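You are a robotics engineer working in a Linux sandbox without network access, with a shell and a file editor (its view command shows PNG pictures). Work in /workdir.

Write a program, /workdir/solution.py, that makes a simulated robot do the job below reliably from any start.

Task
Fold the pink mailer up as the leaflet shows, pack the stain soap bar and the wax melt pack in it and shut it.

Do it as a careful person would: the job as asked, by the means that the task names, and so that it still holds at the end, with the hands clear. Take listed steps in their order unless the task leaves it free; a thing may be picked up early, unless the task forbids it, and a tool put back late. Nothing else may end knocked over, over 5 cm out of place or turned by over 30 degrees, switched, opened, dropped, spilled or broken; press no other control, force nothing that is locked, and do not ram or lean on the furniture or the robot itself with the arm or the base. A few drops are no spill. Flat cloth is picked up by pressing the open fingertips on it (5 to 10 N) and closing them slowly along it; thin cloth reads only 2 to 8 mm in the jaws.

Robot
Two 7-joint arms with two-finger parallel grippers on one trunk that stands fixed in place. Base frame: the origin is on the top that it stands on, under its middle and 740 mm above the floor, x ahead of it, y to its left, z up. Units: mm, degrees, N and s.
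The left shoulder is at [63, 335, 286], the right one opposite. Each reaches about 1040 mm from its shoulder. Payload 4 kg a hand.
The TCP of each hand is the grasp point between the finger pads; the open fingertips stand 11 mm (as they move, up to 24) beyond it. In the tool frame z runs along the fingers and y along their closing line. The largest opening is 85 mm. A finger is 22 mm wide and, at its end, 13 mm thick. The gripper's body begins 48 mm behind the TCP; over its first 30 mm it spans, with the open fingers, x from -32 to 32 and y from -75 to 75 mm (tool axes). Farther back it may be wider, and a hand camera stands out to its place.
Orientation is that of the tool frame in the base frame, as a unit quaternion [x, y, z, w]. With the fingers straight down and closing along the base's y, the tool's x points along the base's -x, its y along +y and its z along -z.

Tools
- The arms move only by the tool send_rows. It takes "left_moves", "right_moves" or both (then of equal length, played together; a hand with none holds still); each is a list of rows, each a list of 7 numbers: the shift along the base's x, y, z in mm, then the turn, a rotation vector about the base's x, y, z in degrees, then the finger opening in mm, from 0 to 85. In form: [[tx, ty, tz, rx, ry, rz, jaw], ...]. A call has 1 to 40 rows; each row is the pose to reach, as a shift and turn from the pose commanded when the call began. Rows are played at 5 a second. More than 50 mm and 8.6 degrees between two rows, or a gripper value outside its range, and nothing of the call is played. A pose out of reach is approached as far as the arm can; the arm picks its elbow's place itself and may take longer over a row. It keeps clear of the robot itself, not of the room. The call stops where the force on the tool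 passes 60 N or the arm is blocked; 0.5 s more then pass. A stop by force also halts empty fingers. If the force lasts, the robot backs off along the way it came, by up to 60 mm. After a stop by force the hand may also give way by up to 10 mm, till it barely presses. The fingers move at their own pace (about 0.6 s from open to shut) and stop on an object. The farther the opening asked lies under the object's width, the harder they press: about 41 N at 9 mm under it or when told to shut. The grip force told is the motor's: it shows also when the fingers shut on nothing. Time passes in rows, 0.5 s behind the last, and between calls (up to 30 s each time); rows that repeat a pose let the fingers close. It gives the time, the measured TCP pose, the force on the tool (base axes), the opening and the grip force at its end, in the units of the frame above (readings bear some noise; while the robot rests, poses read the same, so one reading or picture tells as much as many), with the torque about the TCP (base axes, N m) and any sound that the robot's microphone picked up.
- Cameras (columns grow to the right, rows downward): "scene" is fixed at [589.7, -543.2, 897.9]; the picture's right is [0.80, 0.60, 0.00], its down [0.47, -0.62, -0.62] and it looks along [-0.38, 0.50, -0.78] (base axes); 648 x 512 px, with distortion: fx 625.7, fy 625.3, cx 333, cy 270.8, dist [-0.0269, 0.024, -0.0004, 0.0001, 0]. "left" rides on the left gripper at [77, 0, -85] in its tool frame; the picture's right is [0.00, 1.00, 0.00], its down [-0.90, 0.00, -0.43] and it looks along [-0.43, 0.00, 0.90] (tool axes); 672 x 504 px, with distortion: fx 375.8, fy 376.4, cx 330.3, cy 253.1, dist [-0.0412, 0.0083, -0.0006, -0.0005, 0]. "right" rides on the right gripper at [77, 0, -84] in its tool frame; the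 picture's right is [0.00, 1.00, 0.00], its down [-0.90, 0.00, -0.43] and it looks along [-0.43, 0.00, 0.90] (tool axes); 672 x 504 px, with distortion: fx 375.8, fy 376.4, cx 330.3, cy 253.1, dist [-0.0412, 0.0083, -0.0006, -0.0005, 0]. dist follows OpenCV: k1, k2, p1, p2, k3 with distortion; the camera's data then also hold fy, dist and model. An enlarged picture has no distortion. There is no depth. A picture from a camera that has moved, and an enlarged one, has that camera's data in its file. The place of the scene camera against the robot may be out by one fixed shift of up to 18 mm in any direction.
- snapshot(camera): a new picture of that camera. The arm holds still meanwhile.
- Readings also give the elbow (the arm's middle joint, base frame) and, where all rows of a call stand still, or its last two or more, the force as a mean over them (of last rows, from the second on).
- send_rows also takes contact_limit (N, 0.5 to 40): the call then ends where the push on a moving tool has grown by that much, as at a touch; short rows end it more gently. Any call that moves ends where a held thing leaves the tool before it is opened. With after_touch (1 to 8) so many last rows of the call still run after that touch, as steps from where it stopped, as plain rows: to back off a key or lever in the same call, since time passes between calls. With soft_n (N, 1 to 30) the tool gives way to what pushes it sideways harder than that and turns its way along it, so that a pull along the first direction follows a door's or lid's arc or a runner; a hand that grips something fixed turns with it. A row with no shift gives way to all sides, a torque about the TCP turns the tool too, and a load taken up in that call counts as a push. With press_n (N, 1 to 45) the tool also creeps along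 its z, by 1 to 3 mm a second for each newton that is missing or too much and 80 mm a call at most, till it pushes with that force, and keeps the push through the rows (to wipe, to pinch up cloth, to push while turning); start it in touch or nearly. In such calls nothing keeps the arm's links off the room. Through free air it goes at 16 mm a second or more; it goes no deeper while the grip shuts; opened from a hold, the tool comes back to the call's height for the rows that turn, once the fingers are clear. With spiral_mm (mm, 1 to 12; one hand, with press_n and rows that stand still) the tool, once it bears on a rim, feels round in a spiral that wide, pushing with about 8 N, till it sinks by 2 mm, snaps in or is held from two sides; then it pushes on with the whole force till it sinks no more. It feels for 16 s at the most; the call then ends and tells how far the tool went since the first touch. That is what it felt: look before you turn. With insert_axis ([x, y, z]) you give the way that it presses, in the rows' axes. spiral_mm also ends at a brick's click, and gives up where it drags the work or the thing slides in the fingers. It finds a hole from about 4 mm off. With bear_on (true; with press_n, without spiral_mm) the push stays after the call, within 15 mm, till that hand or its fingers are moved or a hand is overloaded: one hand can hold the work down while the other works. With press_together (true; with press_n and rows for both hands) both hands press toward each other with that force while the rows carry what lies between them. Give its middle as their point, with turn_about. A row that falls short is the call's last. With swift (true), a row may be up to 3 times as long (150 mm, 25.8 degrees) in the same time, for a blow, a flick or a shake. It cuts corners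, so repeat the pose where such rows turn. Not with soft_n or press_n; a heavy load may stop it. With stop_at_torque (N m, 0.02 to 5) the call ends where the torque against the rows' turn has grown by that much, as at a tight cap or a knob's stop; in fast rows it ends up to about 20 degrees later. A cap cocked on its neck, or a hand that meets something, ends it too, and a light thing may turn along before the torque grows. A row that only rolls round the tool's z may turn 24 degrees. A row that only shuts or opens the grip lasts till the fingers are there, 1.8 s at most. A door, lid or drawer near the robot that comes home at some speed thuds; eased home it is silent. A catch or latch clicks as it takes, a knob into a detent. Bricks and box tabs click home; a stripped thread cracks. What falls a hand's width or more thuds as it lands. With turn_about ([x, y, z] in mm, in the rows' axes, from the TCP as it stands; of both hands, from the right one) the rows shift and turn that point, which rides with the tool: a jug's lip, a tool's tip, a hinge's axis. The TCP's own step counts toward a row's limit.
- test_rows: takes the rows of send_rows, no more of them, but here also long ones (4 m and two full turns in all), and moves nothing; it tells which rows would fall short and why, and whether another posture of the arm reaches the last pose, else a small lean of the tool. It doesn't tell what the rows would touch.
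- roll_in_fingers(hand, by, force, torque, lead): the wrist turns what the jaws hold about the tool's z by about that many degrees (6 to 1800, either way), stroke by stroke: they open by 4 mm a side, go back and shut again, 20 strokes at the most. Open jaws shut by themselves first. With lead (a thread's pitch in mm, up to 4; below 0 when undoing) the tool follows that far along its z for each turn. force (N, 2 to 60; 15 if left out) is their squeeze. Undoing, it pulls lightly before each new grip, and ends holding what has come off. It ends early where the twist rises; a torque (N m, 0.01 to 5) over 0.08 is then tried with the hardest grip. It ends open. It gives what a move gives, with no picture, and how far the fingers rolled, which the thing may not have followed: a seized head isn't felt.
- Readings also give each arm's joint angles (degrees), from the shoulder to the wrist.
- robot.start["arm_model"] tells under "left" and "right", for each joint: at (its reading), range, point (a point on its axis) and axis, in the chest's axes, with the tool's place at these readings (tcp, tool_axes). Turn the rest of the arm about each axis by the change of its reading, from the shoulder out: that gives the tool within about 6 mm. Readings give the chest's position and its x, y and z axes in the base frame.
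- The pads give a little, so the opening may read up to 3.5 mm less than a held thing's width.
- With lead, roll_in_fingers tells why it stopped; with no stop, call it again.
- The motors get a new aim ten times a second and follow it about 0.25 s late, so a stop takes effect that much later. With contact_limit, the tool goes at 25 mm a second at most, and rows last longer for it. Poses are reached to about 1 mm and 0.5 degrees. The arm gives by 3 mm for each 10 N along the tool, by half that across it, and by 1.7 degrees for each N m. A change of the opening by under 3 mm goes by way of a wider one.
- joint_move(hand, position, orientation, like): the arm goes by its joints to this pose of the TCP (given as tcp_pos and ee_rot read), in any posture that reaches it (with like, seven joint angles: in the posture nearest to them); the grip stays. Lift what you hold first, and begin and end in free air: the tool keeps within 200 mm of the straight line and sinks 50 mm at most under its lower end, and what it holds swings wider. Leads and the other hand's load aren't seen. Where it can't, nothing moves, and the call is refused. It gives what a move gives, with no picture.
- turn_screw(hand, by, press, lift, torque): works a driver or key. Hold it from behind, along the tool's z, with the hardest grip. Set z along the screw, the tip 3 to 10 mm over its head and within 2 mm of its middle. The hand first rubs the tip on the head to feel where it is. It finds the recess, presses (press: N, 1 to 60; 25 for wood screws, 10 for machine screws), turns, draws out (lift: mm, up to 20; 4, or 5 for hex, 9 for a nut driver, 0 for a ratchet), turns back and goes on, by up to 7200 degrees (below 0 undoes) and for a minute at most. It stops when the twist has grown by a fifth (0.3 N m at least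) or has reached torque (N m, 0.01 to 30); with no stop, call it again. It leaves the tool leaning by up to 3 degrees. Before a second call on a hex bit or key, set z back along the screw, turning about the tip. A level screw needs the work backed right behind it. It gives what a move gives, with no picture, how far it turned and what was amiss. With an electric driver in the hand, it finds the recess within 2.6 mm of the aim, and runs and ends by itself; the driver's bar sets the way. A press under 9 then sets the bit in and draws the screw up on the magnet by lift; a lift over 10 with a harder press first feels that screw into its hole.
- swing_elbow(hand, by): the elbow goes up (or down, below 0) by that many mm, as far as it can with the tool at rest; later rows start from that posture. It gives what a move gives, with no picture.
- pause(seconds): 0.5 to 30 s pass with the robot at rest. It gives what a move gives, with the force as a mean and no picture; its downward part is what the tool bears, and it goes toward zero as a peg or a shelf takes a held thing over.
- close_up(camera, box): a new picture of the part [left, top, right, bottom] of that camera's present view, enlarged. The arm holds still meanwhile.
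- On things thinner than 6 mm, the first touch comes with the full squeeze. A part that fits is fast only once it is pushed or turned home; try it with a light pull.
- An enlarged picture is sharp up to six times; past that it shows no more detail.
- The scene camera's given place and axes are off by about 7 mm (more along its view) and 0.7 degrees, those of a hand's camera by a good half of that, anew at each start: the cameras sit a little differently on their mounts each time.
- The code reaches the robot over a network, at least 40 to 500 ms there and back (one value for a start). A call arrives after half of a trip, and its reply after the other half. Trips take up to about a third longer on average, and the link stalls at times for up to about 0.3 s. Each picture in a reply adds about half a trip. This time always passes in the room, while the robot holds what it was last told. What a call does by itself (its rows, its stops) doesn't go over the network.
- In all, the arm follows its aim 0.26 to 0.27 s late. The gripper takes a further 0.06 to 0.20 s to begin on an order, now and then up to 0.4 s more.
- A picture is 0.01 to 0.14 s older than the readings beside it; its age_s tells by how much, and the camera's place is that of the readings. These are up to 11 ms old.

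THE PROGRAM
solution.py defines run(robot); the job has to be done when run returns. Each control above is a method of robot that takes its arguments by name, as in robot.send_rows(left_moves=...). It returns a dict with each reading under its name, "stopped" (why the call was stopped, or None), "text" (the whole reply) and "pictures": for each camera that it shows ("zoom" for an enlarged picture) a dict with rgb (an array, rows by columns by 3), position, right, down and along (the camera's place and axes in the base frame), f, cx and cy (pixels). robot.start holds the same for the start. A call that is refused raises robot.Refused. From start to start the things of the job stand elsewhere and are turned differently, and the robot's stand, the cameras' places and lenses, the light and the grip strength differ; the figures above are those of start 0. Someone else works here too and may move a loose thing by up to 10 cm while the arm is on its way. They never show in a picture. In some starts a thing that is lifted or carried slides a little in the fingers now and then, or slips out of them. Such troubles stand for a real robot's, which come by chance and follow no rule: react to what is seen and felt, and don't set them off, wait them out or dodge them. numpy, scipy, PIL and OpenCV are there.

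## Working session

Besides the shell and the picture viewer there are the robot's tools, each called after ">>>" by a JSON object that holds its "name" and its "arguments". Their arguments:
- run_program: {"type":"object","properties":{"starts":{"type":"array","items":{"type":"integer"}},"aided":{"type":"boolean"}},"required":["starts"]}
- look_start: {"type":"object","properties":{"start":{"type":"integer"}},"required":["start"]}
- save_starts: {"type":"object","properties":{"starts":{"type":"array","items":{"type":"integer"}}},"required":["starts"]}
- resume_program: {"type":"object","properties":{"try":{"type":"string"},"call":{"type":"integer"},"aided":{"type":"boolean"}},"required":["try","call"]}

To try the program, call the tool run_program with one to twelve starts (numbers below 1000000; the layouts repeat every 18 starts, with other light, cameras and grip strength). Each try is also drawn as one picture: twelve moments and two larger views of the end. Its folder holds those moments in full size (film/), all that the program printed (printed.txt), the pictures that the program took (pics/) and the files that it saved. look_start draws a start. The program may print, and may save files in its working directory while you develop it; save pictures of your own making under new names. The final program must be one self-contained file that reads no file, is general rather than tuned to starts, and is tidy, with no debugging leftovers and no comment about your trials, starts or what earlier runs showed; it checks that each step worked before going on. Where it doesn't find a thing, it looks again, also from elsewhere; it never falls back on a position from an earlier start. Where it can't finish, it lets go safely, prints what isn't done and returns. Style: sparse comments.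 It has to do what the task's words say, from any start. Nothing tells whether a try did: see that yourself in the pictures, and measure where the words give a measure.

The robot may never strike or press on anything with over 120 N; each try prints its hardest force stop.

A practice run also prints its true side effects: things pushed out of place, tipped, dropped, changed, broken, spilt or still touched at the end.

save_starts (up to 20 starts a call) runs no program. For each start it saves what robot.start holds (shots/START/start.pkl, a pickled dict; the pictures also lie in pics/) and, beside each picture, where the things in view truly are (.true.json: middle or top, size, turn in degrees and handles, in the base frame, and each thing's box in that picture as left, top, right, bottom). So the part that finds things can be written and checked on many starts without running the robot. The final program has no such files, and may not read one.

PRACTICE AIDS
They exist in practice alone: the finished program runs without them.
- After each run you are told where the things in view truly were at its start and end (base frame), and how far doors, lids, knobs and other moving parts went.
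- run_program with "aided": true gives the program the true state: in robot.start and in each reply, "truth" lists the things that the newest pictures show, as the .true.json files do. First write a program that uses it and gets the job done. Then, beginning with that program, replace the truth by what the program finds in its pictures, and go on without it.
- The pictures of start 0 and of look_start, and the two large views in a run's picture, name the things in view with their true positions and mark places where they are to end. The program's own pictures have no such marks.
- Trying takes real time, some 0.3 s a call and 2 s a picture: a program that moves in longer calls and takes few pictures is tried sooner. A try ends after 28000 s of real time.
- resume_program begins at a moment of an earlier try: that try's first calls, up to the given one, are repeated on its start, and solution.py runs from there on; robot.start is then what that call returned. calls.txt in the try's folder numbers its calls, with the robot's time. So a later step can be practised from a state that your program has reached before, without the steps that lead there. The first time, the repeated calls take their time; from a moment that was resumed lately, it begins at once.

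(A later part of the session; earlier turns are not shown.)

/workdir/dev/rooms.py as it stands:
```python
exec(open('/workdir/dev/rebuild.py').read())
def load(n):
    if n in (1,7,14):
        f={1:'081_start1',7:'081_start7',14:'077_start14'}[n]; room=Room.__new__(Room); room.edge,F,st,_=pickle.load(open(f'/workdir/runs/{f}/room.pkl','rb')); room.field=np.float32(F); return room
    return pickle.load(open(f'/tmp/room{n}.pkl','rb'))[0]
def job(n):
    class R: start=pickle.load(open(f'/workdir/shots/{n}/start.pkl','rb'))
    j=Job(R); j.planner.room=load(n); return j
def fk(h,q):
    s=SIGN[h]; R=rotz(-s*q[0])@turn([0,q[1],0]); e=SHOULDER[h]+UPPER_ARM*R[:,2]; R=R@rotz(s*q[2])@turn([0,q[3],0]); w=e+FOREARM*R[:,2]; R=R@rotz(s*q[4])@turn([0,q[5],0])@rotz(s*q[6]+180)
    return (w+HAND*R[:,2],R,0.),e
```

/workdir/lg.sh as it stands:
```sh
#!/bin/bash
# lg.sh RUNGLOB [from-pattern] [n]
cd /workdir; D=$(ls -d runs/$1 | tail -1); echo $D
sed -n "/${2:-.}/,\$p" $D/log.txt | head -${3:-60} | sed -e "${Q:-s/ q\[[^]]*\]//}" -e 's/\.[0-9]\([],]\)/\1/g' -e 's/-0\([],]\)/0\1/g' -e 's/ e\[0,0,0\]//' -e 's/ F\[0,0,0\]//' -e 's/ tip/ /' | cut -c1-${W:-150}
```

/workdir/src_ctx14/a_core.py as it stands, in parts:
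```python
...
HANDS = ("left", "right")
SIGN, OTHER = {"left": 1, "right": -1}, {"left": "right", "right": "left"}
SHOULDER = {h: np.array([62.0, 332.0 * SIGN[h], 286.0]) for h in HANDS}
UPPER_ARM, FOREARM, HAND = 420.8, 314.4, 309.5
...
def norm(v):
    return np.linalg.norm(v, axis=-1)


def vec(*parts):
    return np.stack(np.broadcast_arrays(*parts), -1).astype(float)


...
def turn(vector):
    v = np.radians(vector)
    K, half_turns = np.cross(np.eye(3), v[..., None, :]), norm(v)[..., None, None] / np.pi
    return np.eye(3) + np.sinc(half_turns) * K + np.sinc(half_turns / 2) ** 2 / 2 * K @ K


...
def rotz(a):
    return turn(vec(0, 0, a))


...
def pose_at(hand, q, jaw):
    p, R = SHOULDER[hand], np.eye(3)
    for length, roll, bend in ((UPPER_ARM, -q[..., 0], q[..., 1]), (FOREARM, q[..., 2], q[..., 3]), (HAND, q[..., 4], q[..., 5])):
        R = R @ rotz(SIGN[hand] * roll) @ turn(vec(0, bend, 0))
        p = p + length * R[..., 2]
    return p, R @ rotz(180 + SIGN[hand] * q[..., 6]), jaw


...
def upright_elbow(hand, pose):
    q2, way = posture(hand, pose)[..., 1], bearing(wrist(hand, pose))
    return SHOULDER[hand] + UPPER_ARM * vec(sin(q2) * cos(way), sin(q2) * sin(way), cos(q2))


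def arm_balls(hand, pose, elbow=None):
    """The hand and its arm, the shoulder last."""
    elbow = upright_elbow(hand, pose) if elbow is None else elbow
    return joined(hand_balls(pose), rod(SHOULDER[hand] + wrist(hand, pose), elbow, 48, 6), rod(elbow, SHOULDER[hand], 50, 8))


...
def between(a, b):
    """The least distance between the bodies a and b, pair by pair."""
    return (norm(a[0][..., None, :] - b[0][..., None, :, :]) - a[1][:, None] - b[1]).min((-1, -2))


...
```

```bash
cd /workdir; grep -rn "swing_elbow" dev src_ctx* 2>/dev/null | cut -c1-220 | head; grep -l "swing_elbow" runs/*/calls.txt | head -20
```

```text
src_ctx12/w_dbg.py:20:        if name == "swing_elbow": s.say(f"   elbow {kw['hand'][0]} t{r['clock']:.0f}", [round(a) for a in r[kw['hand'] + '_joint angles']])
src_ctx12/a_core.py:325:                self.call("swing_elbow", hand=hand, by=300)
src_ctx9/a_core.py:311:                self.call("swing_elbow", hand=hand, by=300)
runs/075_start19/calls.txt
runs/075_start21/calls.txt
runs/075_start24/calls.txt
runs/075_start25/calls.txt
runs/075_start32/calls.txt
runs/076_start9/calls.txt
runs/077_start14/calls.txt
runs/077_start15/calls.txt
runs/077_start2/calls.txt
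runs/077_start8/calls.txt
runs/080_start8/calls.txt
runs/081_start1/calls.txt
runs/081_start15/calls.txt
runs/081_start7/calls.txt
runs/081_start8/calls.txt
runs/082_start15/calls.txt
runs/082_start3/calls.txt
runs/082_start4/calls.txt
runs/082_start8/calls.txt
runs/083_start3/calls.txt
```

```bash
cd /workdir; sed -n 315,330p src_ctx12/a_core.py; for r in 081_start1 081_start7 082_start15 083_start3 077_start14; do echo == $r; grep -B1 "elbow [lr] t" runs/$r/log.txt | grep -v '^--' | sed -e 's/.* \([lr]\) tip.*\(q\[[^]]*\]\).*/\1 \2/' | paste - - | head -14; done; grep -rn "swing_elbow" runs/08*/calls.txt | tail -3 | cut -c1-200
```

```text
                return trouble
        return None

    def body(self, hand):
        return arm_balls(hand, self.pose(hand), np.array(self.state[hand + "_elbow"], float))

    def tidy(self, hand):
        """Brings an elbow that has swung aside back up."""
        if norm(upright_elbow(hand, self.pose(hand)) - self.state[hand + "_elbow"]) > 70:
            try:
                self.call("swing_elbow", hand=hand, by=300)
            except self.robot.Refused:
                return
            self.aim[hand] = opened(self.pose(hand), self.aim[hand][2])
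== 081_start1
l q[89,37,-42,139,34,44,-34]	   elbow l t133 [108, 30, -15, 140, 16, 37, -10]
###### clear wax melt pack 71	   elbow r t159 [91, 36, -16, 65, 9, 80, 80]
  == #141 pink [356,259,41] q0.32 s6.2 err[36.8,-57.3] -30.0 tilt107 B=66/105	   elbow r t299 [60, 74, -76, 48, 79, 108, -59]
    ['right hand out of reach, approached as far as the arm can: row 1 (row 1: the arm would meet the other arm; short by 43.0 mm and 1.0 degrees)']	   elbow r t301 [60, 74, -76, 48, 79, 108, -59]
== 081_start7
r q[53,28,-62,84,25,83,78]	   elbow r t70 [74, 18, -24, 84, 8, 78, 94]
l q[35,17,-50,91,13,78,-5]	   elbow l t92 [44, 14, -36, 91, 8, 77, 0]
l q[51,24,-53,86,20,79,60]	   elbow l t101 [70, 18, -23, 87, 7, 76, 72]
    ["left hand out of reach, approached as far as the arm can: row 34 (row 34: the arm would meet the robot's body; short by 15.0 mm and 8.0 degrees)"]	   elbow l t214 [-78, -26, 24, 130, 14, 84, 50]
###### raise_front [] 98	   elbow r t229 [50, 69, -84, 85, 55, 84, -160]
   elbow l t230 [-78, -27, 22, 123, 13, 92, 49]	  == #106 pink [5,144,258] q0.98 s0.5 err[-0.1,0.6] 0.3 tilt0 
   elbow r t245 [83, 42, -5, 90, -9, 57, -109]	  == #114 pink [4,144,258] q0.99 s0.5 err[0.2,0.5] 0.3 tilt0 
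   elbow l t255 [-175, 29, 63, 132, -41, 41, 100]	
== 082_start15
l q[-4,12,60,90,-10,84,31]	   elbow r t39 [-14, 33, -12, 55, 7, 92, -24]
l q[54,38,-55,66,31,90,81]	   elbow l t73 [80, 29, -1, 66, 0, 85, 102]
r q[-5,22,-46,86,16,78,-91]	   elbow r t88 [1, 20, -36, 87, 12, 77, -87]
r q[-1,18,-56,91,15,79,-23]	   elbow r t95 [6, 15, -45, 91, 11, 78, -19]
r q[1,27,-60,86,23,80,55]	   elbow r t103 [29, 17, -15, 87, 4, 76, 73]
###### clear stain soap bar 56	   elbow l t130 [-4, 12, 60, 91, -10, 84, 31]
###### raise_front [] 70	   elbow r t154 [-64, 13, 36, 86, -7, 84, 15]
  == #77 pink [217,-234,76] q0.96 s0.6 err[0.9,-0.1] 0.2 tilt0 	   elbow r t176 [-77, -27, -142, 139, 12, 26, -171]
  == #111 pink [347,-40,92] q0.99 s0.4 err[0.2,-0.3] 0.5 tilt0 F=58/57	   elbow r t224 [-68, -22, -132, 136, 9, 34, -166]
  == #132 pink [301,-1,90] q0.91 s0.8 err[1.2,-0.6] 0.1 tilt0 	   elbow l t266 [6, 16, -37, 117, 12, 51, 115]
  == #142 pink [299,-2,90] q0.93 s0.6 err[0.1,-0.0] 0.3 tilt1 F=50/52	   elbow r t282 [-119, -30, -153, 106, -18, 48, 65]
  == #147 pink [298,-3,90] q0.93 s0.5 err[-0.5,0.4] -0.0 tilt1 	   elbow r t289 [-139, -22, -143, 121, -27, 55, 14]
r q[-135,-32,-140,134,-52,38,38]	   elbow r t365 [-152, -28, -162, 134, -38, 29, 23]
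  == #192 pink [300,-3,90] q0.97 s0.5 err[-0.6,0.2] -0.3 tilt0 	   elbow r t370 [-152, -19, -160, 121, -20, 52, 6]
== 083_start3
== 077_start14
runs/083_start3/calls.txt:3:3 10.4 s swing_elbow
runs/083_start3/calls.txt:4:4 11.3 s swing_elbow
runs/083_start3/calls.txt:5:5 12.2 s swing_elbow
```

```bash
cd /workdir; ls runs/083_start3; head -40 runs/083_start3/printed.txt | cut -c1-220; head -30 runs/083_start3/log.txt | cut -c1-200
```

```text
calls.txt
film
film.png
log.txt
pics
printed.txt
solution.py
start 0.0 [173. 661. 337.] [ -64.    5.    8.   95.   -1.   79. -108.] [ 75. 370. 706.] [ 74. 368. 705.] []
jm 6.2 [315. 544. 304.] [-42.   5.  -2. 102.   0.  73.  -0.] [ 80. 358. 705.] [ 85. 352. 706.] []
drift 9.6 [323. 134. 304.] [  2.   6. -37. 103.   4.  73.  -3.] [ 98. 336. 706.] [ 83. 316. 706.] ['left hand out of reach, approached as far as the arm can: row 13 (row 13: the arm would meet the oth
swing 10.4 [323. 135. 304.] [  2.   6. -37. 103.   3.  73.  -3.] [ 98. 336. 706.] [ 82. 317. 706.] ['left hand out of reach, approached as far as the arm can: row 1']
swing 11.3 [323. 135. 304.] [  2.   6. -37. 103.   3.  73.  -3.] [ 98. 336. 706.] [ 82. 317. 706.] ['left hand out of reach, approached as far as the arm can: row 1']
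swing 12.2 [323. 135. 304.] [  2.   6. -37. 103.   3.  73.  -3.] [ 98. 336. 706.] [ 82. 317. 706.] ['left hand out of reach, approached as far as the arm can: row 1']
jm 15.0 [315. 544. 304.] [-38.   4.   2. 103.  -0.  73.   0.] [ 81. 351. 704.] [ 84. 350. 706.] []
drift 18.3 [324. 136. 304.] [  6.   6. -33. 102.   3.  73.  -3.] [ 98. 330. 702.] [ 84. 315. 706.] ['left hand out of reach, approached as far as the arm can: row 13 (row 13: the arm would meet the ot
refused it found no way there; nothing moved
jm same 18.3 [324. 136. 304.] [  6.   6. -33. 102.   3.  73.  -3.] [ 98. 330. 702.] [ 84. 315. 706.] ['left hand out of reach, approached as far as the arm can: row 13 (row 13: the arm would meet the 
refused it found no way there; nothing moved
jm up 18.3 [324. 136. 304.] [  6.   6. -33. 102.   3.  73.  -3.] [ 98. 330. 702.] [ 84. 315. 706.] ['left hand out of reach, approached as far as the arm can: row 13 (row 13: the arm would meet the ot
refused it found no way there; nothing moved
jm short 18.3 [324. 136. 304.] [  6.   6. -33. 102.   3.  73.  -3.] [ 98. 330. 702.] [ 84. 315. 706.] ['left hand out of reach, approached as far as the arm can: row 13 (row 13: the arm would meet the
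refused it found no way there; nothing moved
jm lean 18.3 [324. 136. 304.] [  6.   6. -33. 102.   3.  73.  -3.] [ 98. 330. 702.] [ 84. 315. 706.] ['left hand out of reach, approached as far as the arm can: row 13 (row 13: the arm would meet the 
rows 19.5 [324. 137. 265.] [  6.   7. -33. 108.   4.  65.  -4.] [111. 334. 703.] [ 92. 310. 705.] ["left joints allow a turn about the tool's z of: [250.0, -170.0]"]
loop 20.6 [325. 123. 256.] [  4.   9. -36. 109.   4.  62. -11.] [121. 333. 702.] [ 98. 305. 704.] ['left hand out of reach, approached as far as the arm can: row 1 (row 1: the arm would meet the other
jm same 22.9 [325. 124. 256.] [ 32.   6.  -4. 110.  -2.  62.  -4.] [ 96. 310. 705.] [ 96. 307. 705.] []
```

```bash
cd /workdir; cat > /tmp/g.py <<'E'
exec(open('/workdir/src/a_core.py').read())
def elbow(h,q):
    R = rotz(SIGN[h]*-q[0]) @ turn(vec(0,q[1],0)); return SHOULDER[h]+UPPER_ARM*R[:,2]
for ql,qr in (([60,56,-34,67,30,66,-152],[4,38,7,120,-6,36,66]),([77,49,-3,80,13,52,78],[22,44,27,103,-29,80,-62]),([77,49,-3,80,13,52,78],[22,45,26,103,-29,81,-61])):
    ql,qr=np.array(ql,float),np.array(qr,float)
    P={h:pose_at(h,q,0) for h,q in (("left",ql),("right",qr))}
    E={h:elbow(h,q) for h,q in (("left",ql),("right",qr))}
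    print([ (E[h].round(), upright_elbow(h,P[h]).round()) for h in HANDS])
    for a in (0,1):
        for b in (0,1):
            A=arm_balls("left",P["left"],E["left"] if a else None);B=arm_balls("right",P["right"],E["right"] if b else None)
            d=norm(A[0][:,None]-B[0][None])-A[1][:,None]-B[1]
            print(a,b,between(A,B).round(), np.unravel_index(d.argmin(),d.shape))
E
python3 /tmp/g.py
```

```text
[(array([236.,  30., 521.]), array([145.,  10., 544.])), (array([ 320., -314.,  618.]), array([ 320., -337.,  618.]))]
0 0 -2.0 (np.int64(14), np.int64(25))
0 1 -10.0 (np.int64(14), np.int64(25))
1 0 -2.0 (np.int64(14), np.int64(25))
1 1 -10.0 (np.int64(14), np.int64(25))
[(array([133.,  23., 562.]), array([124.,  21., 562.])), (array([ 333., -222.,  589.]), array([ 338., -311.,  603.]))]
0 0 14.0 (np.int64(14), np.int64(26))
0 1 -14.0 (np.int64(14), np.int64(25))
1 0 14.0 (np.int64(14), np.int64(26))
1 1 -14.0 (np.int64(14), np.int64(25))
[(array([133.,  23., 562.]), array([124.,  21., 562.])), (array([ 338., -221.,  584.]), array([ 344., -307.,  597.]))]
0 0 12.0 (np.int64(14), np.int64(26))
0 1 -16.0 (np.int64(14), np.int64(25))
1 0 12.0 (np.int64(14), np.int64(26))
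1 1 -16.0 (np.int64(14), np.int64(25))
```

```bash
cd /workdir; cat runs/088_start17/printed.txt | tail -12 | cut -c1-250; cat runs/088_start6/printed.txt | tail -8 | cut -c1-250; ls runs/088_start17/pics | wc -l; ls runs/088_start17/pics | grep scene | grep png | tr '\n' ' ' | sed 's/_scene.png//g'; grep "######" runs/088_start17/log.txt | tr '\n' ' '
```

```text
DONE 694 1436 cpu 352
DONE 635 1304 cpu 292
424
000 008 021 038 125 141 155 169 182 200 214 224 233 245 251 258 275 279 288 294 305 318 325 329 338 343 352 366 375 389 395 399 408 414 423 446 452 458 468 479 500 530 543 556 561 565 570 573 589 597 612 620 623 630 641 650 661 676 685 690 695 698 709 735 ###### clear stain soap bar 82 ###### clear wax melt pack 82 ###### raise_front [] 100 ###### raise_back [] 207 ###### square_walls [] 236 ###### turn_ears ['right'] 279 ###### turn_ears ['left'] 327 ###### first_side ['left'] 350 ###### second_side ['right'] 439 ###### place_tray ['bend'] 515 ###### pack stain soap bar 532 ###### pack wax melt pack 556 ###### place_tray ['bend'] 579 ###### bend_wing ['left'] 582 ###### bend_wing ['right'] 600 ###### bend_flap ['right'] 620 ###### place_tray ['shut'] 635 ###### shut [] 657 
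```

View /workdir/runs/088_start17/film.png

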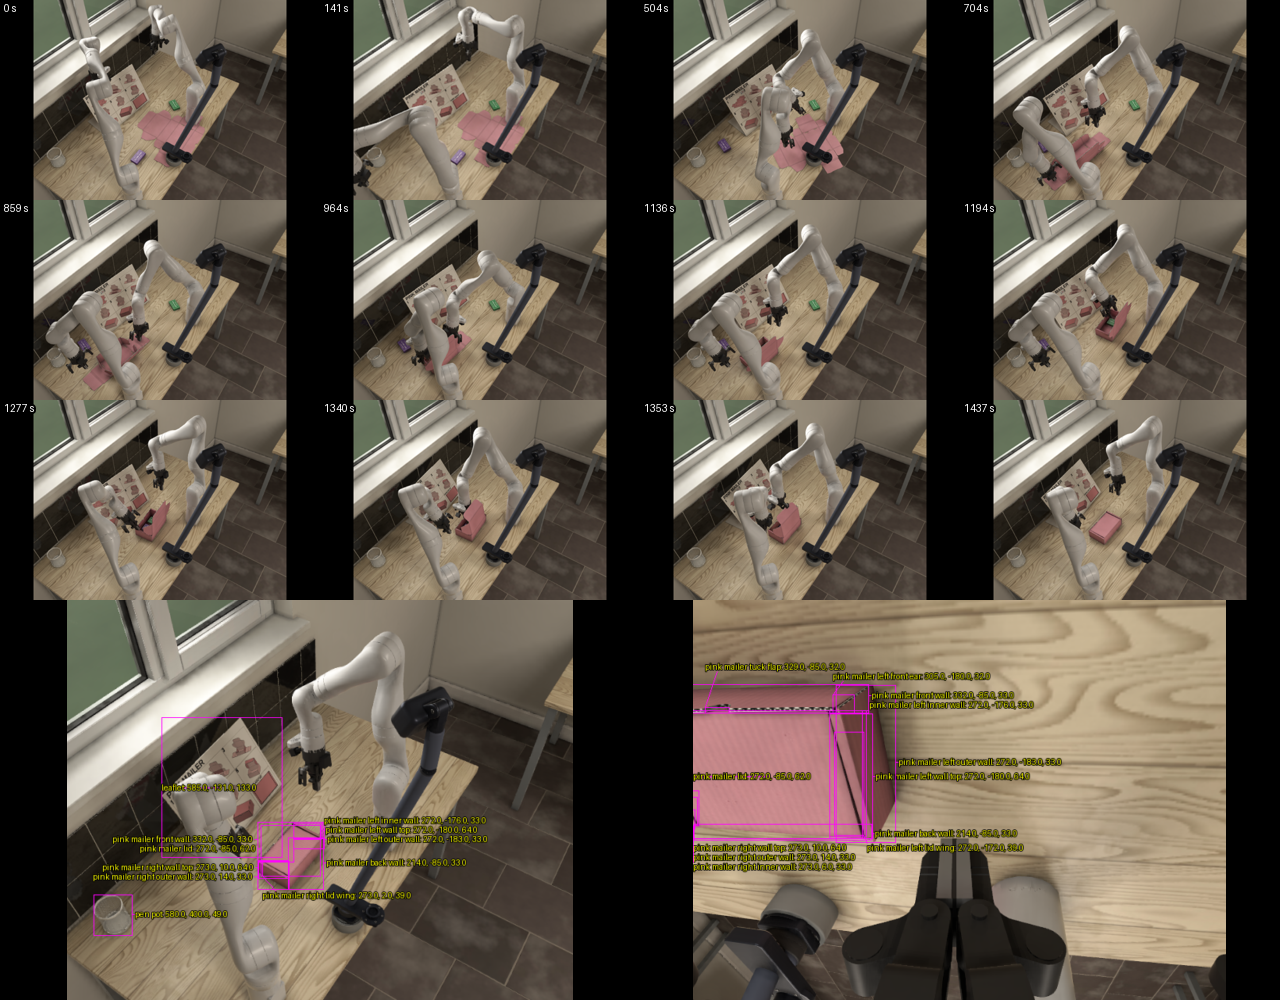

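```bash
cd /workdir; cat > dev/strip.py <<'E'
import sys,glob,cv2,numpy as np
run=sys.argv[1]; box=list(map(int,sys.argv[2].split(','))); sel=sys.argv[3:] 
fs=sorted(glob.glob(f'runs/{run}/pics/*_scene.png'))
if sel: fs=[f for f in fs if int(sel[0])<=int(f.split('/')[-1][:3])<=int(sel[1])][::int(sel[2]) if len(sel)>2 else 1]
ims=[]
for f in fs:
    im=cv2.imread(f)[box[1]:box[3],box[0]:box[2]]; im=cv2.resize(im,(200,int(200*im.shape[0]/im.shape[1])),interpolation=cv2.INTER_AREA)
    cv2.putText(im,f.split('/')[-1][:3],(2,14),0,0.5,(0,255,255),1); ims.append(im)
while len(ims)%7: ims.append(0*ims[0])
cv2.imwrite('/tmp/strip.png',np.vstack([np.hstack(ims[i:i+7]) for i in range(0,len(ims),7)]))
E
python3 dev/strip.py 088_start17 100,130,420,400 0 740 2; grep -c . runs/088_start17/calls.txt; grep -n "snapshot" runs/088_start17/calls.txt | sed -n '1,3p'
```

```text
694
1:1 1.4 s snapshot
3:3 3.2 s snapshot
4:4 4.0 s snapshot
```

View /tmp/strip.png

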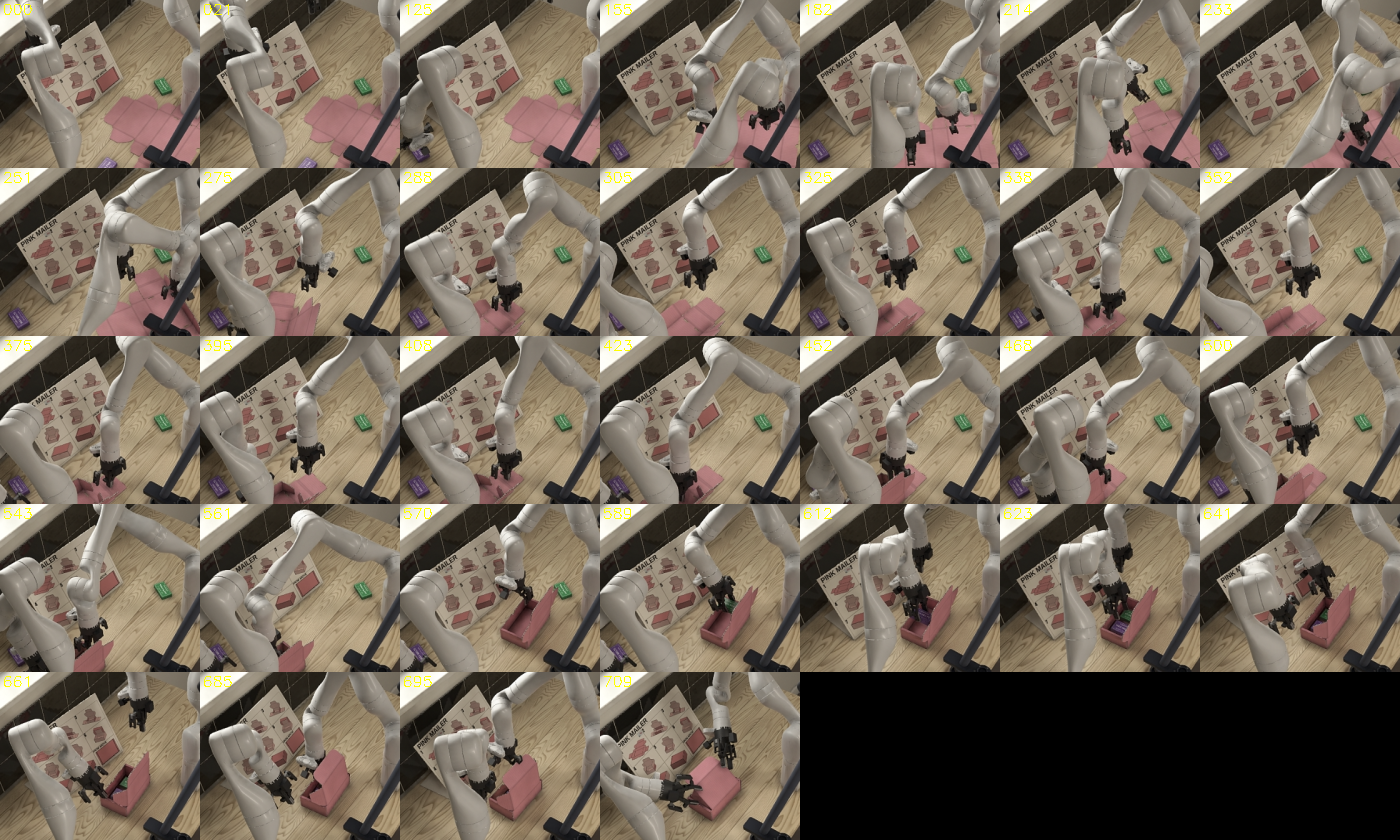

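```bash
cd /workdir; Q="s/XX//" W=170 ./lg.sh 088_start17 "#575 " 34; cat dev/rebuild.py; grep -n "def " dev/lib.py; python3 - <<'E'
import json
for s in (17,):
    import glob
    f=sorted(glob.glob(f'/workdir/shots/*/pics/*scene.true.json'))
    print(len(f), f[:2])
E
```

```text
runs/088_start17
#575 t1232 l [28,2,16] w56.6 q[53,52,-6,84,-11,60,-55] 
#576 t1234 l [27,2,116] w56.6 q[53,43,-6,80,-11,73,-58] 
  == #579 pink [255,-125,455] q0.96 s0.8 err[-2,0] 0.0 tilt0 
  == #579 purple [241,-94,542] q0.55 s0.6 err[10,-1] -1.7 tilt0 
###### place_tray ['bend'] 579
  == #582 pink [255,-125,455] q0.96 s0.8 err[-2,0] 0.0 tilt0 
###### bend_wing ['left'] 582
#583 t1240 l [187,-24,180] F[0,0,1] w0.1 q[34,12,-6,116,-14,54,-37] 
#584 t1242 r [-97,-34,80] w0.2 q[6,36,-8,111,-8,62,-3] 
#585 t1244 r [-97,-36,71] e[0,0,8] F[0,0,24] w0.2 q[5,37,-8,112,-8,61,-3] 
#586 t1245 r [-97,-36,71] e[0,0,8] F[0,0,24] w0.2 q[5,37,-8,112,-8,61,-3] 
  == #589 pink [255,-124,455] q0.98 s0.4 err[0,0] -0.1 tilt0 
#590 t1251 l [122,52,179] w50.7 q[58,7,-1,124,-16,38,-142] 
#591 t1252 l [123,54,144] w50.7 q[57,11,-2,128,-20,30,-138] 
#592 t1254 l [123,55,141] F[0,1,0] w2.7 q[57,11,-2,128,-20,31,-138] L=7
#593 t1257 l [79,22,139] F[0,-1,1] w2.7 q[40,34,-23,94,-3,65,-50] rw=104
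#594 t1259 l [103,24,139] w2.7 q[38,25,-16,109,-15,52,-74] rw=64
#595 t1261 l [103,24,139] w24.1 q[38,25,-16,109,-15,52,-74] rw=56 L=1
#596 t1262 l [103,21,185] e[0,0,1] w24.1 q[38,21,-16,104,-15,60,-75] rw=52 B=88
#597 t1264 l [190,-25,199] w0.0 q[24,11,-17,114,-11,58,-40] 
  == #600 pink [255,-123,455] q0.98 s0.4 err[0,0] -0.2 tilt0 rw=59/52
###### bend_wing ['right'] 600
#601 t1267 r [-97,-35,125] e[0,0,-9] w0.2 q[5,30,-9,109,-8,69,-4] 
#602 t1269 r [-189,-23,180] e[1,0,0] w0.2 q[-9,7,-5,122,-7,62,13] 
#603 t1271 l [96,-34,80] F[0,0,1] w0.0 q[26,43,-19,97,-17,58,-35] 
#604 t1273 l [94,-35,70] e[0,0,8] F[3,0,20] w0.0 q[26,44,-19,97,-17,57,-34] 
#605 t1274 l [94,-35,71] e[0,0,8] F[3,1,24] w0.0 q[26,44,-19,97,-17,57,-34] 
#606 t1276 l [94,-35,70] e[-2,-1,0] F[0,0,24] w0.0 q[26,44,-19,97,-17,57,-34] 
  == #609 pink [254,-122,454] q0.99 s0.4 err[1,1] -0.3 tilt0 
#610 t1281 r [-121,54,178] F[0,-1,0] w50.2 q[-8,-8,-6,139,-19,56,-72] 
#611 t1282 r [-121,57,144] e[0,1,0] w50.2 q[-7,-3,-6,144,-21,46,-69] 
#612 t1284 r [-121,58,141] e[0,1,0] w3.0 q[-7,-3,-6,144,-21,46,-69] L=6
#613 t1288 r [-78,23,139] F[-2,0,2] w3.0 q[10,18,-24,122,2,60,-16] lw=105
#614 t1289 r [-101,25,138] F[-1,1,0] w3.0 q[2,14,-15,127,-8,56,-33] lw=65
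"""Rebuilds a Job offline from a run's room.pkl and state_NNN.pkl."""
import sys, os, pickle, glob
_src=open('/workdir/solution.py').read(); os.makedirs('/tmp/re',exist_ok=True); os.chdir('/tmp/re'); exec(_src)
def rebuild(run, call):
    D=glob.glob(f'/workdir/runs/{run}')[0]
    class R: start=pickle.load(open('/workdir/shots/9/start.pkl','rb'))
    j=Job(R); room=Room.__new__(Room); room.edge,f,_,_=pickle.load(open(D+'/room.pkl','rb')); room.field=np.float32(f); j.planner.room=room
    d=pickle.load(open(f'{D}/state_{call:03d}.pkl','rb')); j.stations,j.swept=d['stations'],d['swept']
    for t,s in zip(j.planner.things,d['states']): t.state=s
    j.arms.state=dict(j.arms.state)
    for h in HANDS: put(j,h,d['aim'][h])
    return j
def put(j,h,pose):
    j.arms.aim[h]=pose; j.arms.state.update({h+'_tcp_pos':pose[0],h+'_ee_rot':Rotation.from_matrix(pose[1]).as_quat(),h+'_grip_width':pose[2],h+'_joint angles':posture(h,pose),h+'_elbow':upright_elbow(h,pose)})
2:def desc(p):
4:def show(j,st,steps):
14:def runjob(run):
19:def drawmap(j,places=(),shape=TRAY,s=0.55):
58 ['/workdir/shots/0/pics/000_scene.true.json', '/workdir/shots/1/pics/000_scene.true.json']
```

```bash
cd /workdir; python3 - <<'E'
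import cv2,numpy as np
ims=[]
for n in (589,597,612,620,630,641,650,735):
    im=cv2.imread(f'runs/088_start17/pics/{n}_scene.png')[120:400,90:410].copy(); cv2.putText(im,str(n),(2,14),0,0.5,(0,255,255),1); ims.append(im)
cv2.imwrite('/tmp/strip.png',np.vstack([np.hstack(ims[:4]),np.hstack(ims[4:])]))
import json
for s in (17,6,1,7):
    t=json.load(open(f'shots/{s}/pics/000_scene.true.json'))
    t=t if isinstance(t,list) else t.get('things',t)
    print(s,[ {k:v for k,v in x.items() if k!='box'} for x in t if 'leaflet' in x['name']])
E
```

```text
17 [{'name': 'leaflet', 'centre': [528.0, -122.0, 133.0], 'size': [420.0, 193.0, 265.0], 'yaw': -97.0, 'tilt': 0, 'foot_top_z': [0.0, 265.0]}]
6 [{'name': 'leaflet', 'centre': [583.0, -130.0, 133.0], 'size': [420.0, 193.0, 265.0], 'yaw': -38.0, 'tilt': 0, 'foot_top_z': [0.0, 265.0]}]
1 [{'name': 'leaflet', 'centre': [537.0, -120.0, 133.0], 'size': [420.0, 193.0, 265.0], 'yaw': -95.0, 'tilt': 0, 'foot_top_z': [0.0, 265.0]}]
7 [{'name': 'leaflet', 'centre': [435.0, 266.0, 133.0], 'size': [420.0, 193.0, 265.0], 'yaw': -88.0, 'tilt': 0, 'foot_top_z': [0.0, 265.0]}]
```

View /tmp/strip.png

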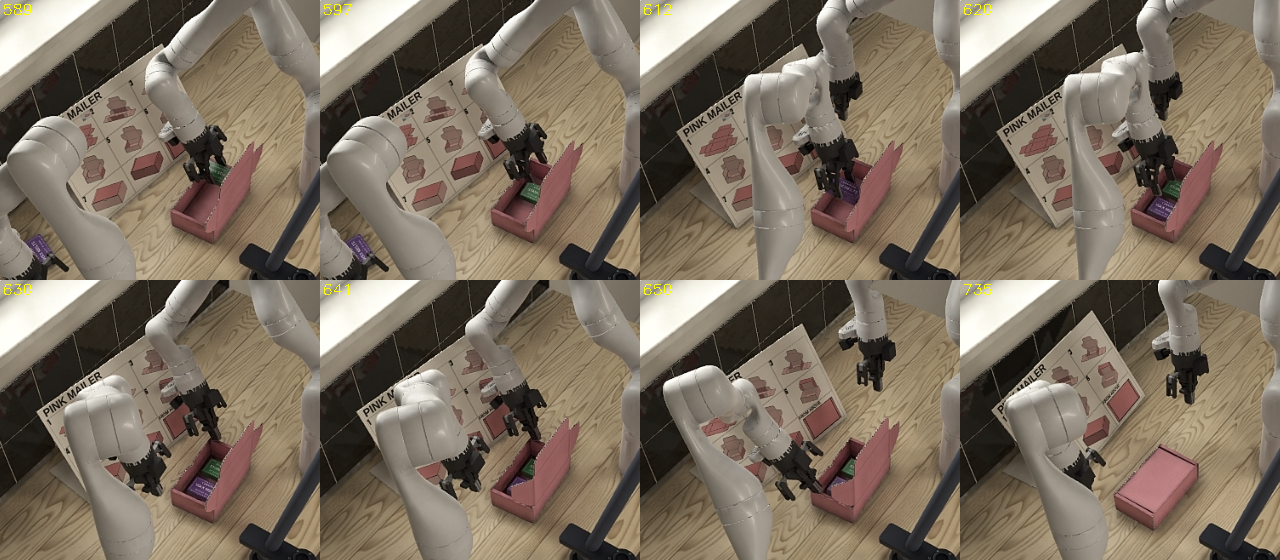

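```bash
cd /workdir; python3 - <<'E'
import cv2,numpy as np
ims=[]
for n in (661,676,685,690,695,698,709,735):
    im=cv2.imread(f'runs/088_start17/pics/{n}_scene.png')[120:400,90:410].copy(); cv2.putText(im,str(n),(2,14),0,0.5,(0,255,255),1); ims.append(im)
cv2.imwrite('/tmp/strip.png',np.vstack([np.hstack(ims[:4]),np.hstack(ims[4:])]))
E
Q="s/XX//" W=150 ./lg.sh 088_start17 "###### shut" 48
```

```text
runs/088_start17
###### shut [] 657
#658 t1356 l [171,17,153] w50.8 q[-24,19,-52,132,-26,33,17] 
   elbow l t1360 [18, 12, -1, 133, -45, 44, 40] 
#660 t1361 l [170,51,154] w50.8 q[-1,16,-10,141,-58,47,74] 
   route r True spare 12 12 41 rows 11 top 239 cpu 0.6
#661 t1365 r [-143,-29,221] w50.3 q[5,3,16,125,-29,66,75] T=36
   elbow r t1366 [-5, 3, 6, 124, -29, 66, 74] 
#663 t1368 r [-170,55,153] w50.3 q[-26,16,11,141,-33,62,92] 
#664 t1370 l [115,55,150] w50.8 q[8,18,-16,140,-68,40,70] 
#664 t1370 r [-115,57,150] F[0,0,1] w50.3 q[-17,15,5,144,-42,56,86] 
#665 t1376 l [84,0,109] e[0,0,1] w50.2 q[10,53,-9,104,-48,72,35] rw=88 lw=88 L=50
#665 t1376 r [-88,-1,108] F[0,0,1] w50.3 q[-6,50,4,113,-38,79,51] 
  == #668 pink [282,-84,447] q0.99 s0.9 err[0,0] 0.2 tilt0 L=46/50 rw=92/88 lw=92/88
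#669 t1379 l [138,17,151] w50.2 q[4,45,-8,110,-43,76,36] 
#670 t1383 l [21,-17,187] w75.5 q[56,16,14,117,-44,38,-73] 
   elbow l t1384 [44, 16, -1, 116, -38, 34, -78] 
#672 t1386 l [25,-25,155] e[0,0,1] F[1,0,0] w75.5 q[67,17,16,123,-34,19,-108] 
#673 t1388 l [12,-32,120] w75.5 q[61,23,8,123,-40,13,-101] T=56
#674 t1389 r [-160,22,160] F[0,0,-1] w50.3 q[-14,42,8,114,-28,86,53] 
   route r True spare 68 25 29 rows 25 top 224 cpu 0.5
#675 t1393 r [-55,86,215] w85.1 q[4,7,-11,129,-32,66,81] 
#676 t1396 r [-45,87,213] e[1,0,0] w85.1 q[25,-5,-34,128,1,53,111] 
   elbow r t1399 [57, -5, -5, 128, 5, 53, 106] 
#678 t1400 r [-40,84,110] e[0,-1,0] F[0,-1,0] w85.1 q[64,10,-2,140,17,28,96] 
#679 t1403 r [-19,73,45] e[1,0,0] w85.1 q[69,25,4,141,27,12,85] 
#680 t1405 l [12,-31,115] e[0,-1,0] F[0,-2,2] w56.7 q[53,27,10,114,-43,34,-98] T=77 L=54
#681 t1407 l [12,-27,115] e[0,-3,2] F[0,-4,3] w34.9 q[46,34,10,103,-43,54,-99] T=110
#682 t1409 l [13,-37,91] e[0,-2,1] F[0,-3,3] w35.5 q[38,47,8,90,-44,71,-100] T=112 L=66
#683 t1412 r [-57,4,112] w0.0 q[23,8,-15,140,-6,23,145] T=109
#684 t1414 r [-56,3,90] F[1,2,2] w0.0 q[24,12,-14,142,-5,17,144] T=104 L=68
#685 t1416 l [33,-73,135] w44.8 q[35,44,9,85,-41,79,-103] 
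#686 t1418 r [-56,-2,65] e[0,0,4] F[0,1,14] w0.0 q[24,18,-14,143,-3,9,144] L=91 T=88
#687 t1420 r [-56,-2,134] F[0,0,1] w0.0 q[19,5,-18,137,-7,29,146] 
   route l True spare 23 23 68 rows 15 top 203 cpu 0.4
#688 t1425 l [191,-43,160] w0.0 q[26,17,-4,113,-13,56,-20] 
   route r True spare 27 27 67 rows 25 top 183 cpu 0.4
#689 t1428 r [-109,5,159] F[0,0,-1] w0.0 q[12,2,-9,132,-12,47,86] 
#690 t1432 r [-190,-26,160] w0.0 q[7,9,7,125,-11,57,4] 
  == #694 pink [272,-85,450] q0.99 s0.4  B=90/91 L=87/91 T=90/88
DONE
```

View /tmp/strip.png

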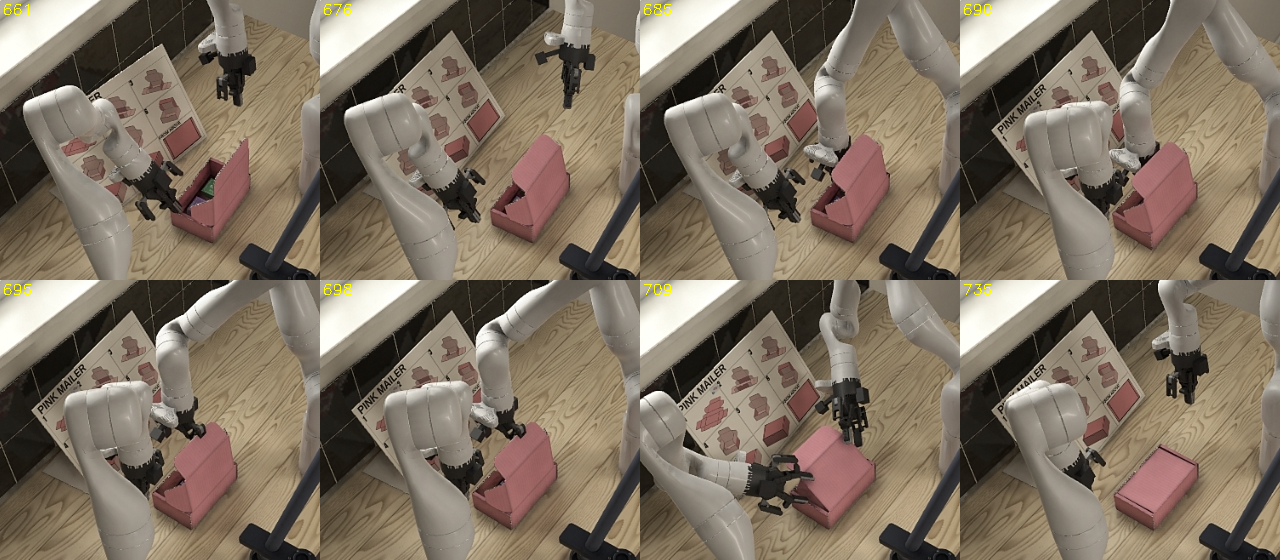

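```bash
cd /workdir; Q="s/XX//" W=150 ./lg.sh 088_start17 "###### bend_flap" 20; cat dev/lib.py; ls runs/088_start17/*.pkl | tail -8; sed -n 80,143p src/w_dbg.py
```

```text
runs/088_start17
###### bend_flap ['right'] 620
#621 t1299 r [-72,25,253] w70.2 q[-12,-9,-23,123,-19,70,-67] 
   elbow r t1301 [14, -9, -1, 124, -16, 68, -72] 
#623 t1303 r [-46,47,260] w70.2 q[15,-13,-5,126,-18,68,-100] 
#624 t1304 r [-46,51,215] e[0,1,0] w70.2 q[15,-10,-6,133,-20,58,-96] 
#625 t1306 r [-44,51,208] w3.0 q[15,-10,-6,133,-20,58,-96] L=6
#626 t1309 r [-44,81,180] e[0,0,1] F[0,-1,6] w3.0 q[11,47,-2,109,-22,93,-95] T=93 L=-18 B=85
#627 t1311 r [-44,-18,176] e[0,0,1] F[0,2,6] w3.0 q[11,58,0,85,-22,110,-100] T=51 rw=50 ri=85 L=23 B=91
    ['the right forearm leant on something, up to 5 N']
#628 t1313 r [-45,-17,177] e[0,1,2] w30.1 q[11,58,0,85,-22,110,-100] T=53 L=15
#629 t1314 r [-45,-49,201] w30.1 q[11,52,0,82,-22,110,-101] T=47 L=8
#630 t1320 r [-189,3,200] w0.0 q[-56,13,-32,122,-17,70,72] 
#631 t1322 l [95,-34,123] e[2,1,-11] F[-1,0,1] w0.0 q[26,39,-19,95,-17,64,-37] 
#632 t1323 l [171,-45,119] w0.0 q[21,28,-17,110,-14,53,-32] 
  == #635 pink [256,-123,455] q0.97 s0.4 err[0,0] 0.1 tilt0 L=8/8 T=51/47
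###### place_tray ['shut'] 635
   route r True spare 69 15 15 rows 10 top 221 cpu 0.4
#636 t1327 r [-189,3,200] w0.0 q[-56,13,-32,122,-17,70,72] 
   elbow r t1330 [-31, 10, -3, 123, -21, 72, 78] 
#638 t1332 r [-117,-95,155] e[-1,0,0] w70.4 q[-7,17,-12,119,-15,51,73] 
exec(open('/workdir/dev/rooms.py').read())
def desc(p):
    h,l=heading_and_lean(p[1]); t=p[0]+p[1][:,2]*tip_depth(p[2]); return f"{t.round().astype(int).tolist()}h{h:.0f}l{l.round().astype(int).tolist()}".replace(' ','')
def show(j,st,steps):
    P=j.planner
    for step in steps:
        lead=j.leader(step,st); print('  ',step,j.roles([st],step).ravel().round())
        for leading,poses,hold in STAGES[step]:
            a=lead if leading else lead.other; hb=arm_balls(a.other.name,Frame(*st).place(hold,a.other.side))
            for hand,p in [(a,p) for p in poses]+[(a.other,hold)]:
                w=reachable(hand.name,Frame(*st).place(p,hand.side)); b=arm_balls(hand.name,w); room=P.room.clearance((b[0][:-3],b[1][:-3])); lw=leeway(hand.name,w)
                g=between((b[0][8:-2:2],b[1][8:-2:2]),(hb[0][8:-2:2],hb[1][8:-2:2])) if hand is a else 99
                if min(room,lw,g)<10: q=posture(hand.name,w); print('     ',hand.name[0],desc(p),f'room {room:.0f} lee {lw:.0f} gap {g:.0f} d{norm(wrist(hand.name,w)):.0f} q7 {q[6]:.0f}')
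def runjob(run):
    j=job(0) if False else None
    class R: start=pickle.load(open('/workdir/shots/9/start.pkl','rb'))
    j=Job(R); room=Room.__new__(Room); room.edge,F,st,_=pickle.load(open(f'/workdir/runs/{run}/room.pkl','rb')); room.field=np.minimum(np.float32(F),stand_field()); j.planner.room=room
    return j
def drawmap(j,places=(),shape=TRAY,s=0.55):
    r=j.planner.room; ys=np.arange(800,-800,-1/s); xs=np.arange(900,-300,-1/s); X,Y=np.meshgrid(xs,ys,indexing='ij')
    im=np.full(X.shape+(3,),60,np.uint8); im[r.support(vec(X,Y,0))>0]=(200,180,140)
    for z,c in ((50,(150,150,255)),(150,(90,90,230)),(250,(30,30,160))):
        im[r.clearance((vec(X,Y,z)[...,None,:],np.zeros(1)))<0]=c
    px=lambda p:(int((800-p[1])*s),int((900-p[0])*s))
    for g in range(-800,900,200): cv2.line(im,px((g,-800)),px((g,800)),(120,120,120)); cv2.line(im,px((-300,g)),px((900,g)),(120,120,120))
    for pl in places:
        for p in Frame(*pl).world(j.card(shape)[0]): cv2.circle(im,px(p),1,(255,0,120),-1)
    return im
runs/088_start17/state_532.pkl
runs/088_start17/state_556.pkl
runs/088_start17/state_579.pkl
runs/088_start17/state_582.pkl
runs/088_start17/state_600.pkl
runs/088_start17/state_620.pkl
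runs/088_start17/state_635.pkl
runs/088_start17/state_657.pkl
            s.say(f"  == #{g.calls} {thing.colour} {thing.state[:3].round().astype(int).tolist()} q{q:.2f} s{left[:2].max():.1f} {e} {folds}".replace(", ", ","))
            if pictures: cv2.imwrite(f"fit_{g.calls:03d}_{thing.colour}.jpg", np.hstack([_overlay(s.eyes, [thing], P) for P in pictures[-3:]])[..., ::-1])
            if q < 0.75 and not calibrate: pickle.dump((thing.state, doubt, s.eyes.mounts, [{k: v for k, v in vars(P).items() if k != "fields"} for P in pictures[-3:]]), open(f"bad_{g.calls:03d}.pkl", "wb"))
            return q, left
        def routed(hand, goal, height, avoid, load=None):
            t = time.process_time(); path, free = route(hand, goal, height, avoid, load); t = time.process_time() - t
            sp = s.planner.spare(hand, stacked(path[:-1]), avoid)
            if t > 0.2 or sp.min() < 0 or not free: s.say(f"   route {hand[0]} {free} spare {sp[0]:.0f} {sp.min():.0f} {sp[-1]:.0f} rows {len(path)} top {max(p[0][2] for p in path):.0f} cpu {t:.1f}")
            return path, free
        s.eyes.refine, s.planner.route = logged, routed
    def keep(s):
        d = {k: getattr(s, k) for k in ("stations", "swept")}
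        d.update(states=[t.state for t in (s.mailer, *s.goods)], mounts=s.eyes.mounts, carrier=s.carrier and (s.carrier[0].name, s.carrier[1]), creased=[h.name for h in s.creased], packed=len(s.packed),
                 holds=[(next((k for k, v in globals().items() if v is h.hold and k.endswith("_HOLD")), None), h.strain) for h in s.hands], aim=s.arms.aim)
        d.update(count=s.count, leaders=s.leaders, call=s.arms.calls)
        pickle.dump(d, open(f"state_{s.arms.calls:03d}.pkl", "wb"))
    def survey(s):
        if not RESUME: return super().survey()
        d = RESUME; s.planner.room = Room.__new__(Room); s.planner.room.edge, s.planner.room.field = np.float32(d["edge"]), np.float32(d["field"])
        for t, st in zip((s.mailer, *s.goods), d["states"]): t.state = st
        named = dict(zip(HANDS, s.hands)); s.stations, s.swept, s.eyes.mounts, s.arms.aim = d["stations"], d["swept"], d["mounts"], d["aim"]
        s.carrier, s.creased = d["carrier"] and (named[d["carrier"][0]], d["carrier"][1]), {named[h] for h in d["creased"]}
        for h, (hold, strain) in zip(s.hands, d["holds"]): h.hold, h.strain = hold and globals()[hold], strain
    def skipping(s):
        s.count += 1
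        return RESUME and s.count < RESUME["count"]
    def leader(s, step, place=None):
        if s.depth or place is not None: return super().leader(step, place)
        h = s.hands[RESUME["leaders"][len(s.leaders)]] if RESUME and len(s.leaders) < len(RESUME["leaders"]) else super().leader(step)
        s.leaders = s.leaders + [s.hands.index(h)]; return h
    def plan(s):
        if RESUME: return
        r = s.planner.room; pickle.dump((r.edge, np.float16(r.field), [t.state for t in (s.mailer, *s.goods)], s.arms.aim), open("room.pkl", "wb"))
        t = time.process_time(); super().plan()
        s.say("PLAN cpu", round(t), round(time.process_time() - t), {k: (v.round().tolist(), round(float(s.station_cost(k)([v])[0]))) for k, v in s.stations.items()})
    def let_go(s):
        s.say("LETGO", s.arms.calls, traceback.format_exc().strip().split("Failed: ")[-1][:100], re.findall(r", in (\w+)", traceback.format_exc())[2:]); super().let_go()
    def fold(s, step, folds, slack, *args):
        def logged(*a):
            s.say("######", step.__name__, [getattr(h, 'name', h) for h in a], s.arms.calls); s.keep(); step(*a)
        if not s.skipping(): s.depth = 1; super().fold(logged, folds, slack, *args); s.depth = 0; s.ended(step)
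    def handle(s, step, good):
        def logged(g):
            s.say("######", step.__name__, g.name, s.arms.calls); s.keep(); step(g)
        if not s.skipping(): s.depth = 1; super().handle(logged, good); s.depth = 0; s.ended(step)
    def ended(s, step):
        if step.__name__ == STOP: raise KeyboardInterrupt


def run(robot):
    job, part = Job(robot), None
    try:
        for part in job.steps():
            pass
        print("DONE", job.arms.calls, round(job.arms.state["clock"]), "cpu", round(time.process_time())); job.say("DONE")
    except (Failed, robot.Refused) as trouble:
        job.say("FAILED", trouble); job.let_go(); print(f"Not done from {part} on: {trouble}.")
    except KeyboardInterrupt:
        job.say("STOPPED")
    except Exception:
        open("crash.txt", "w").write(traceback.format_exc()); job.say("CRASH", traceback.format_exc()[-200:], re.findall(r", in (\w+)", traceback.format_exc())); print("CRASH")


STOP = RESUME = None
```

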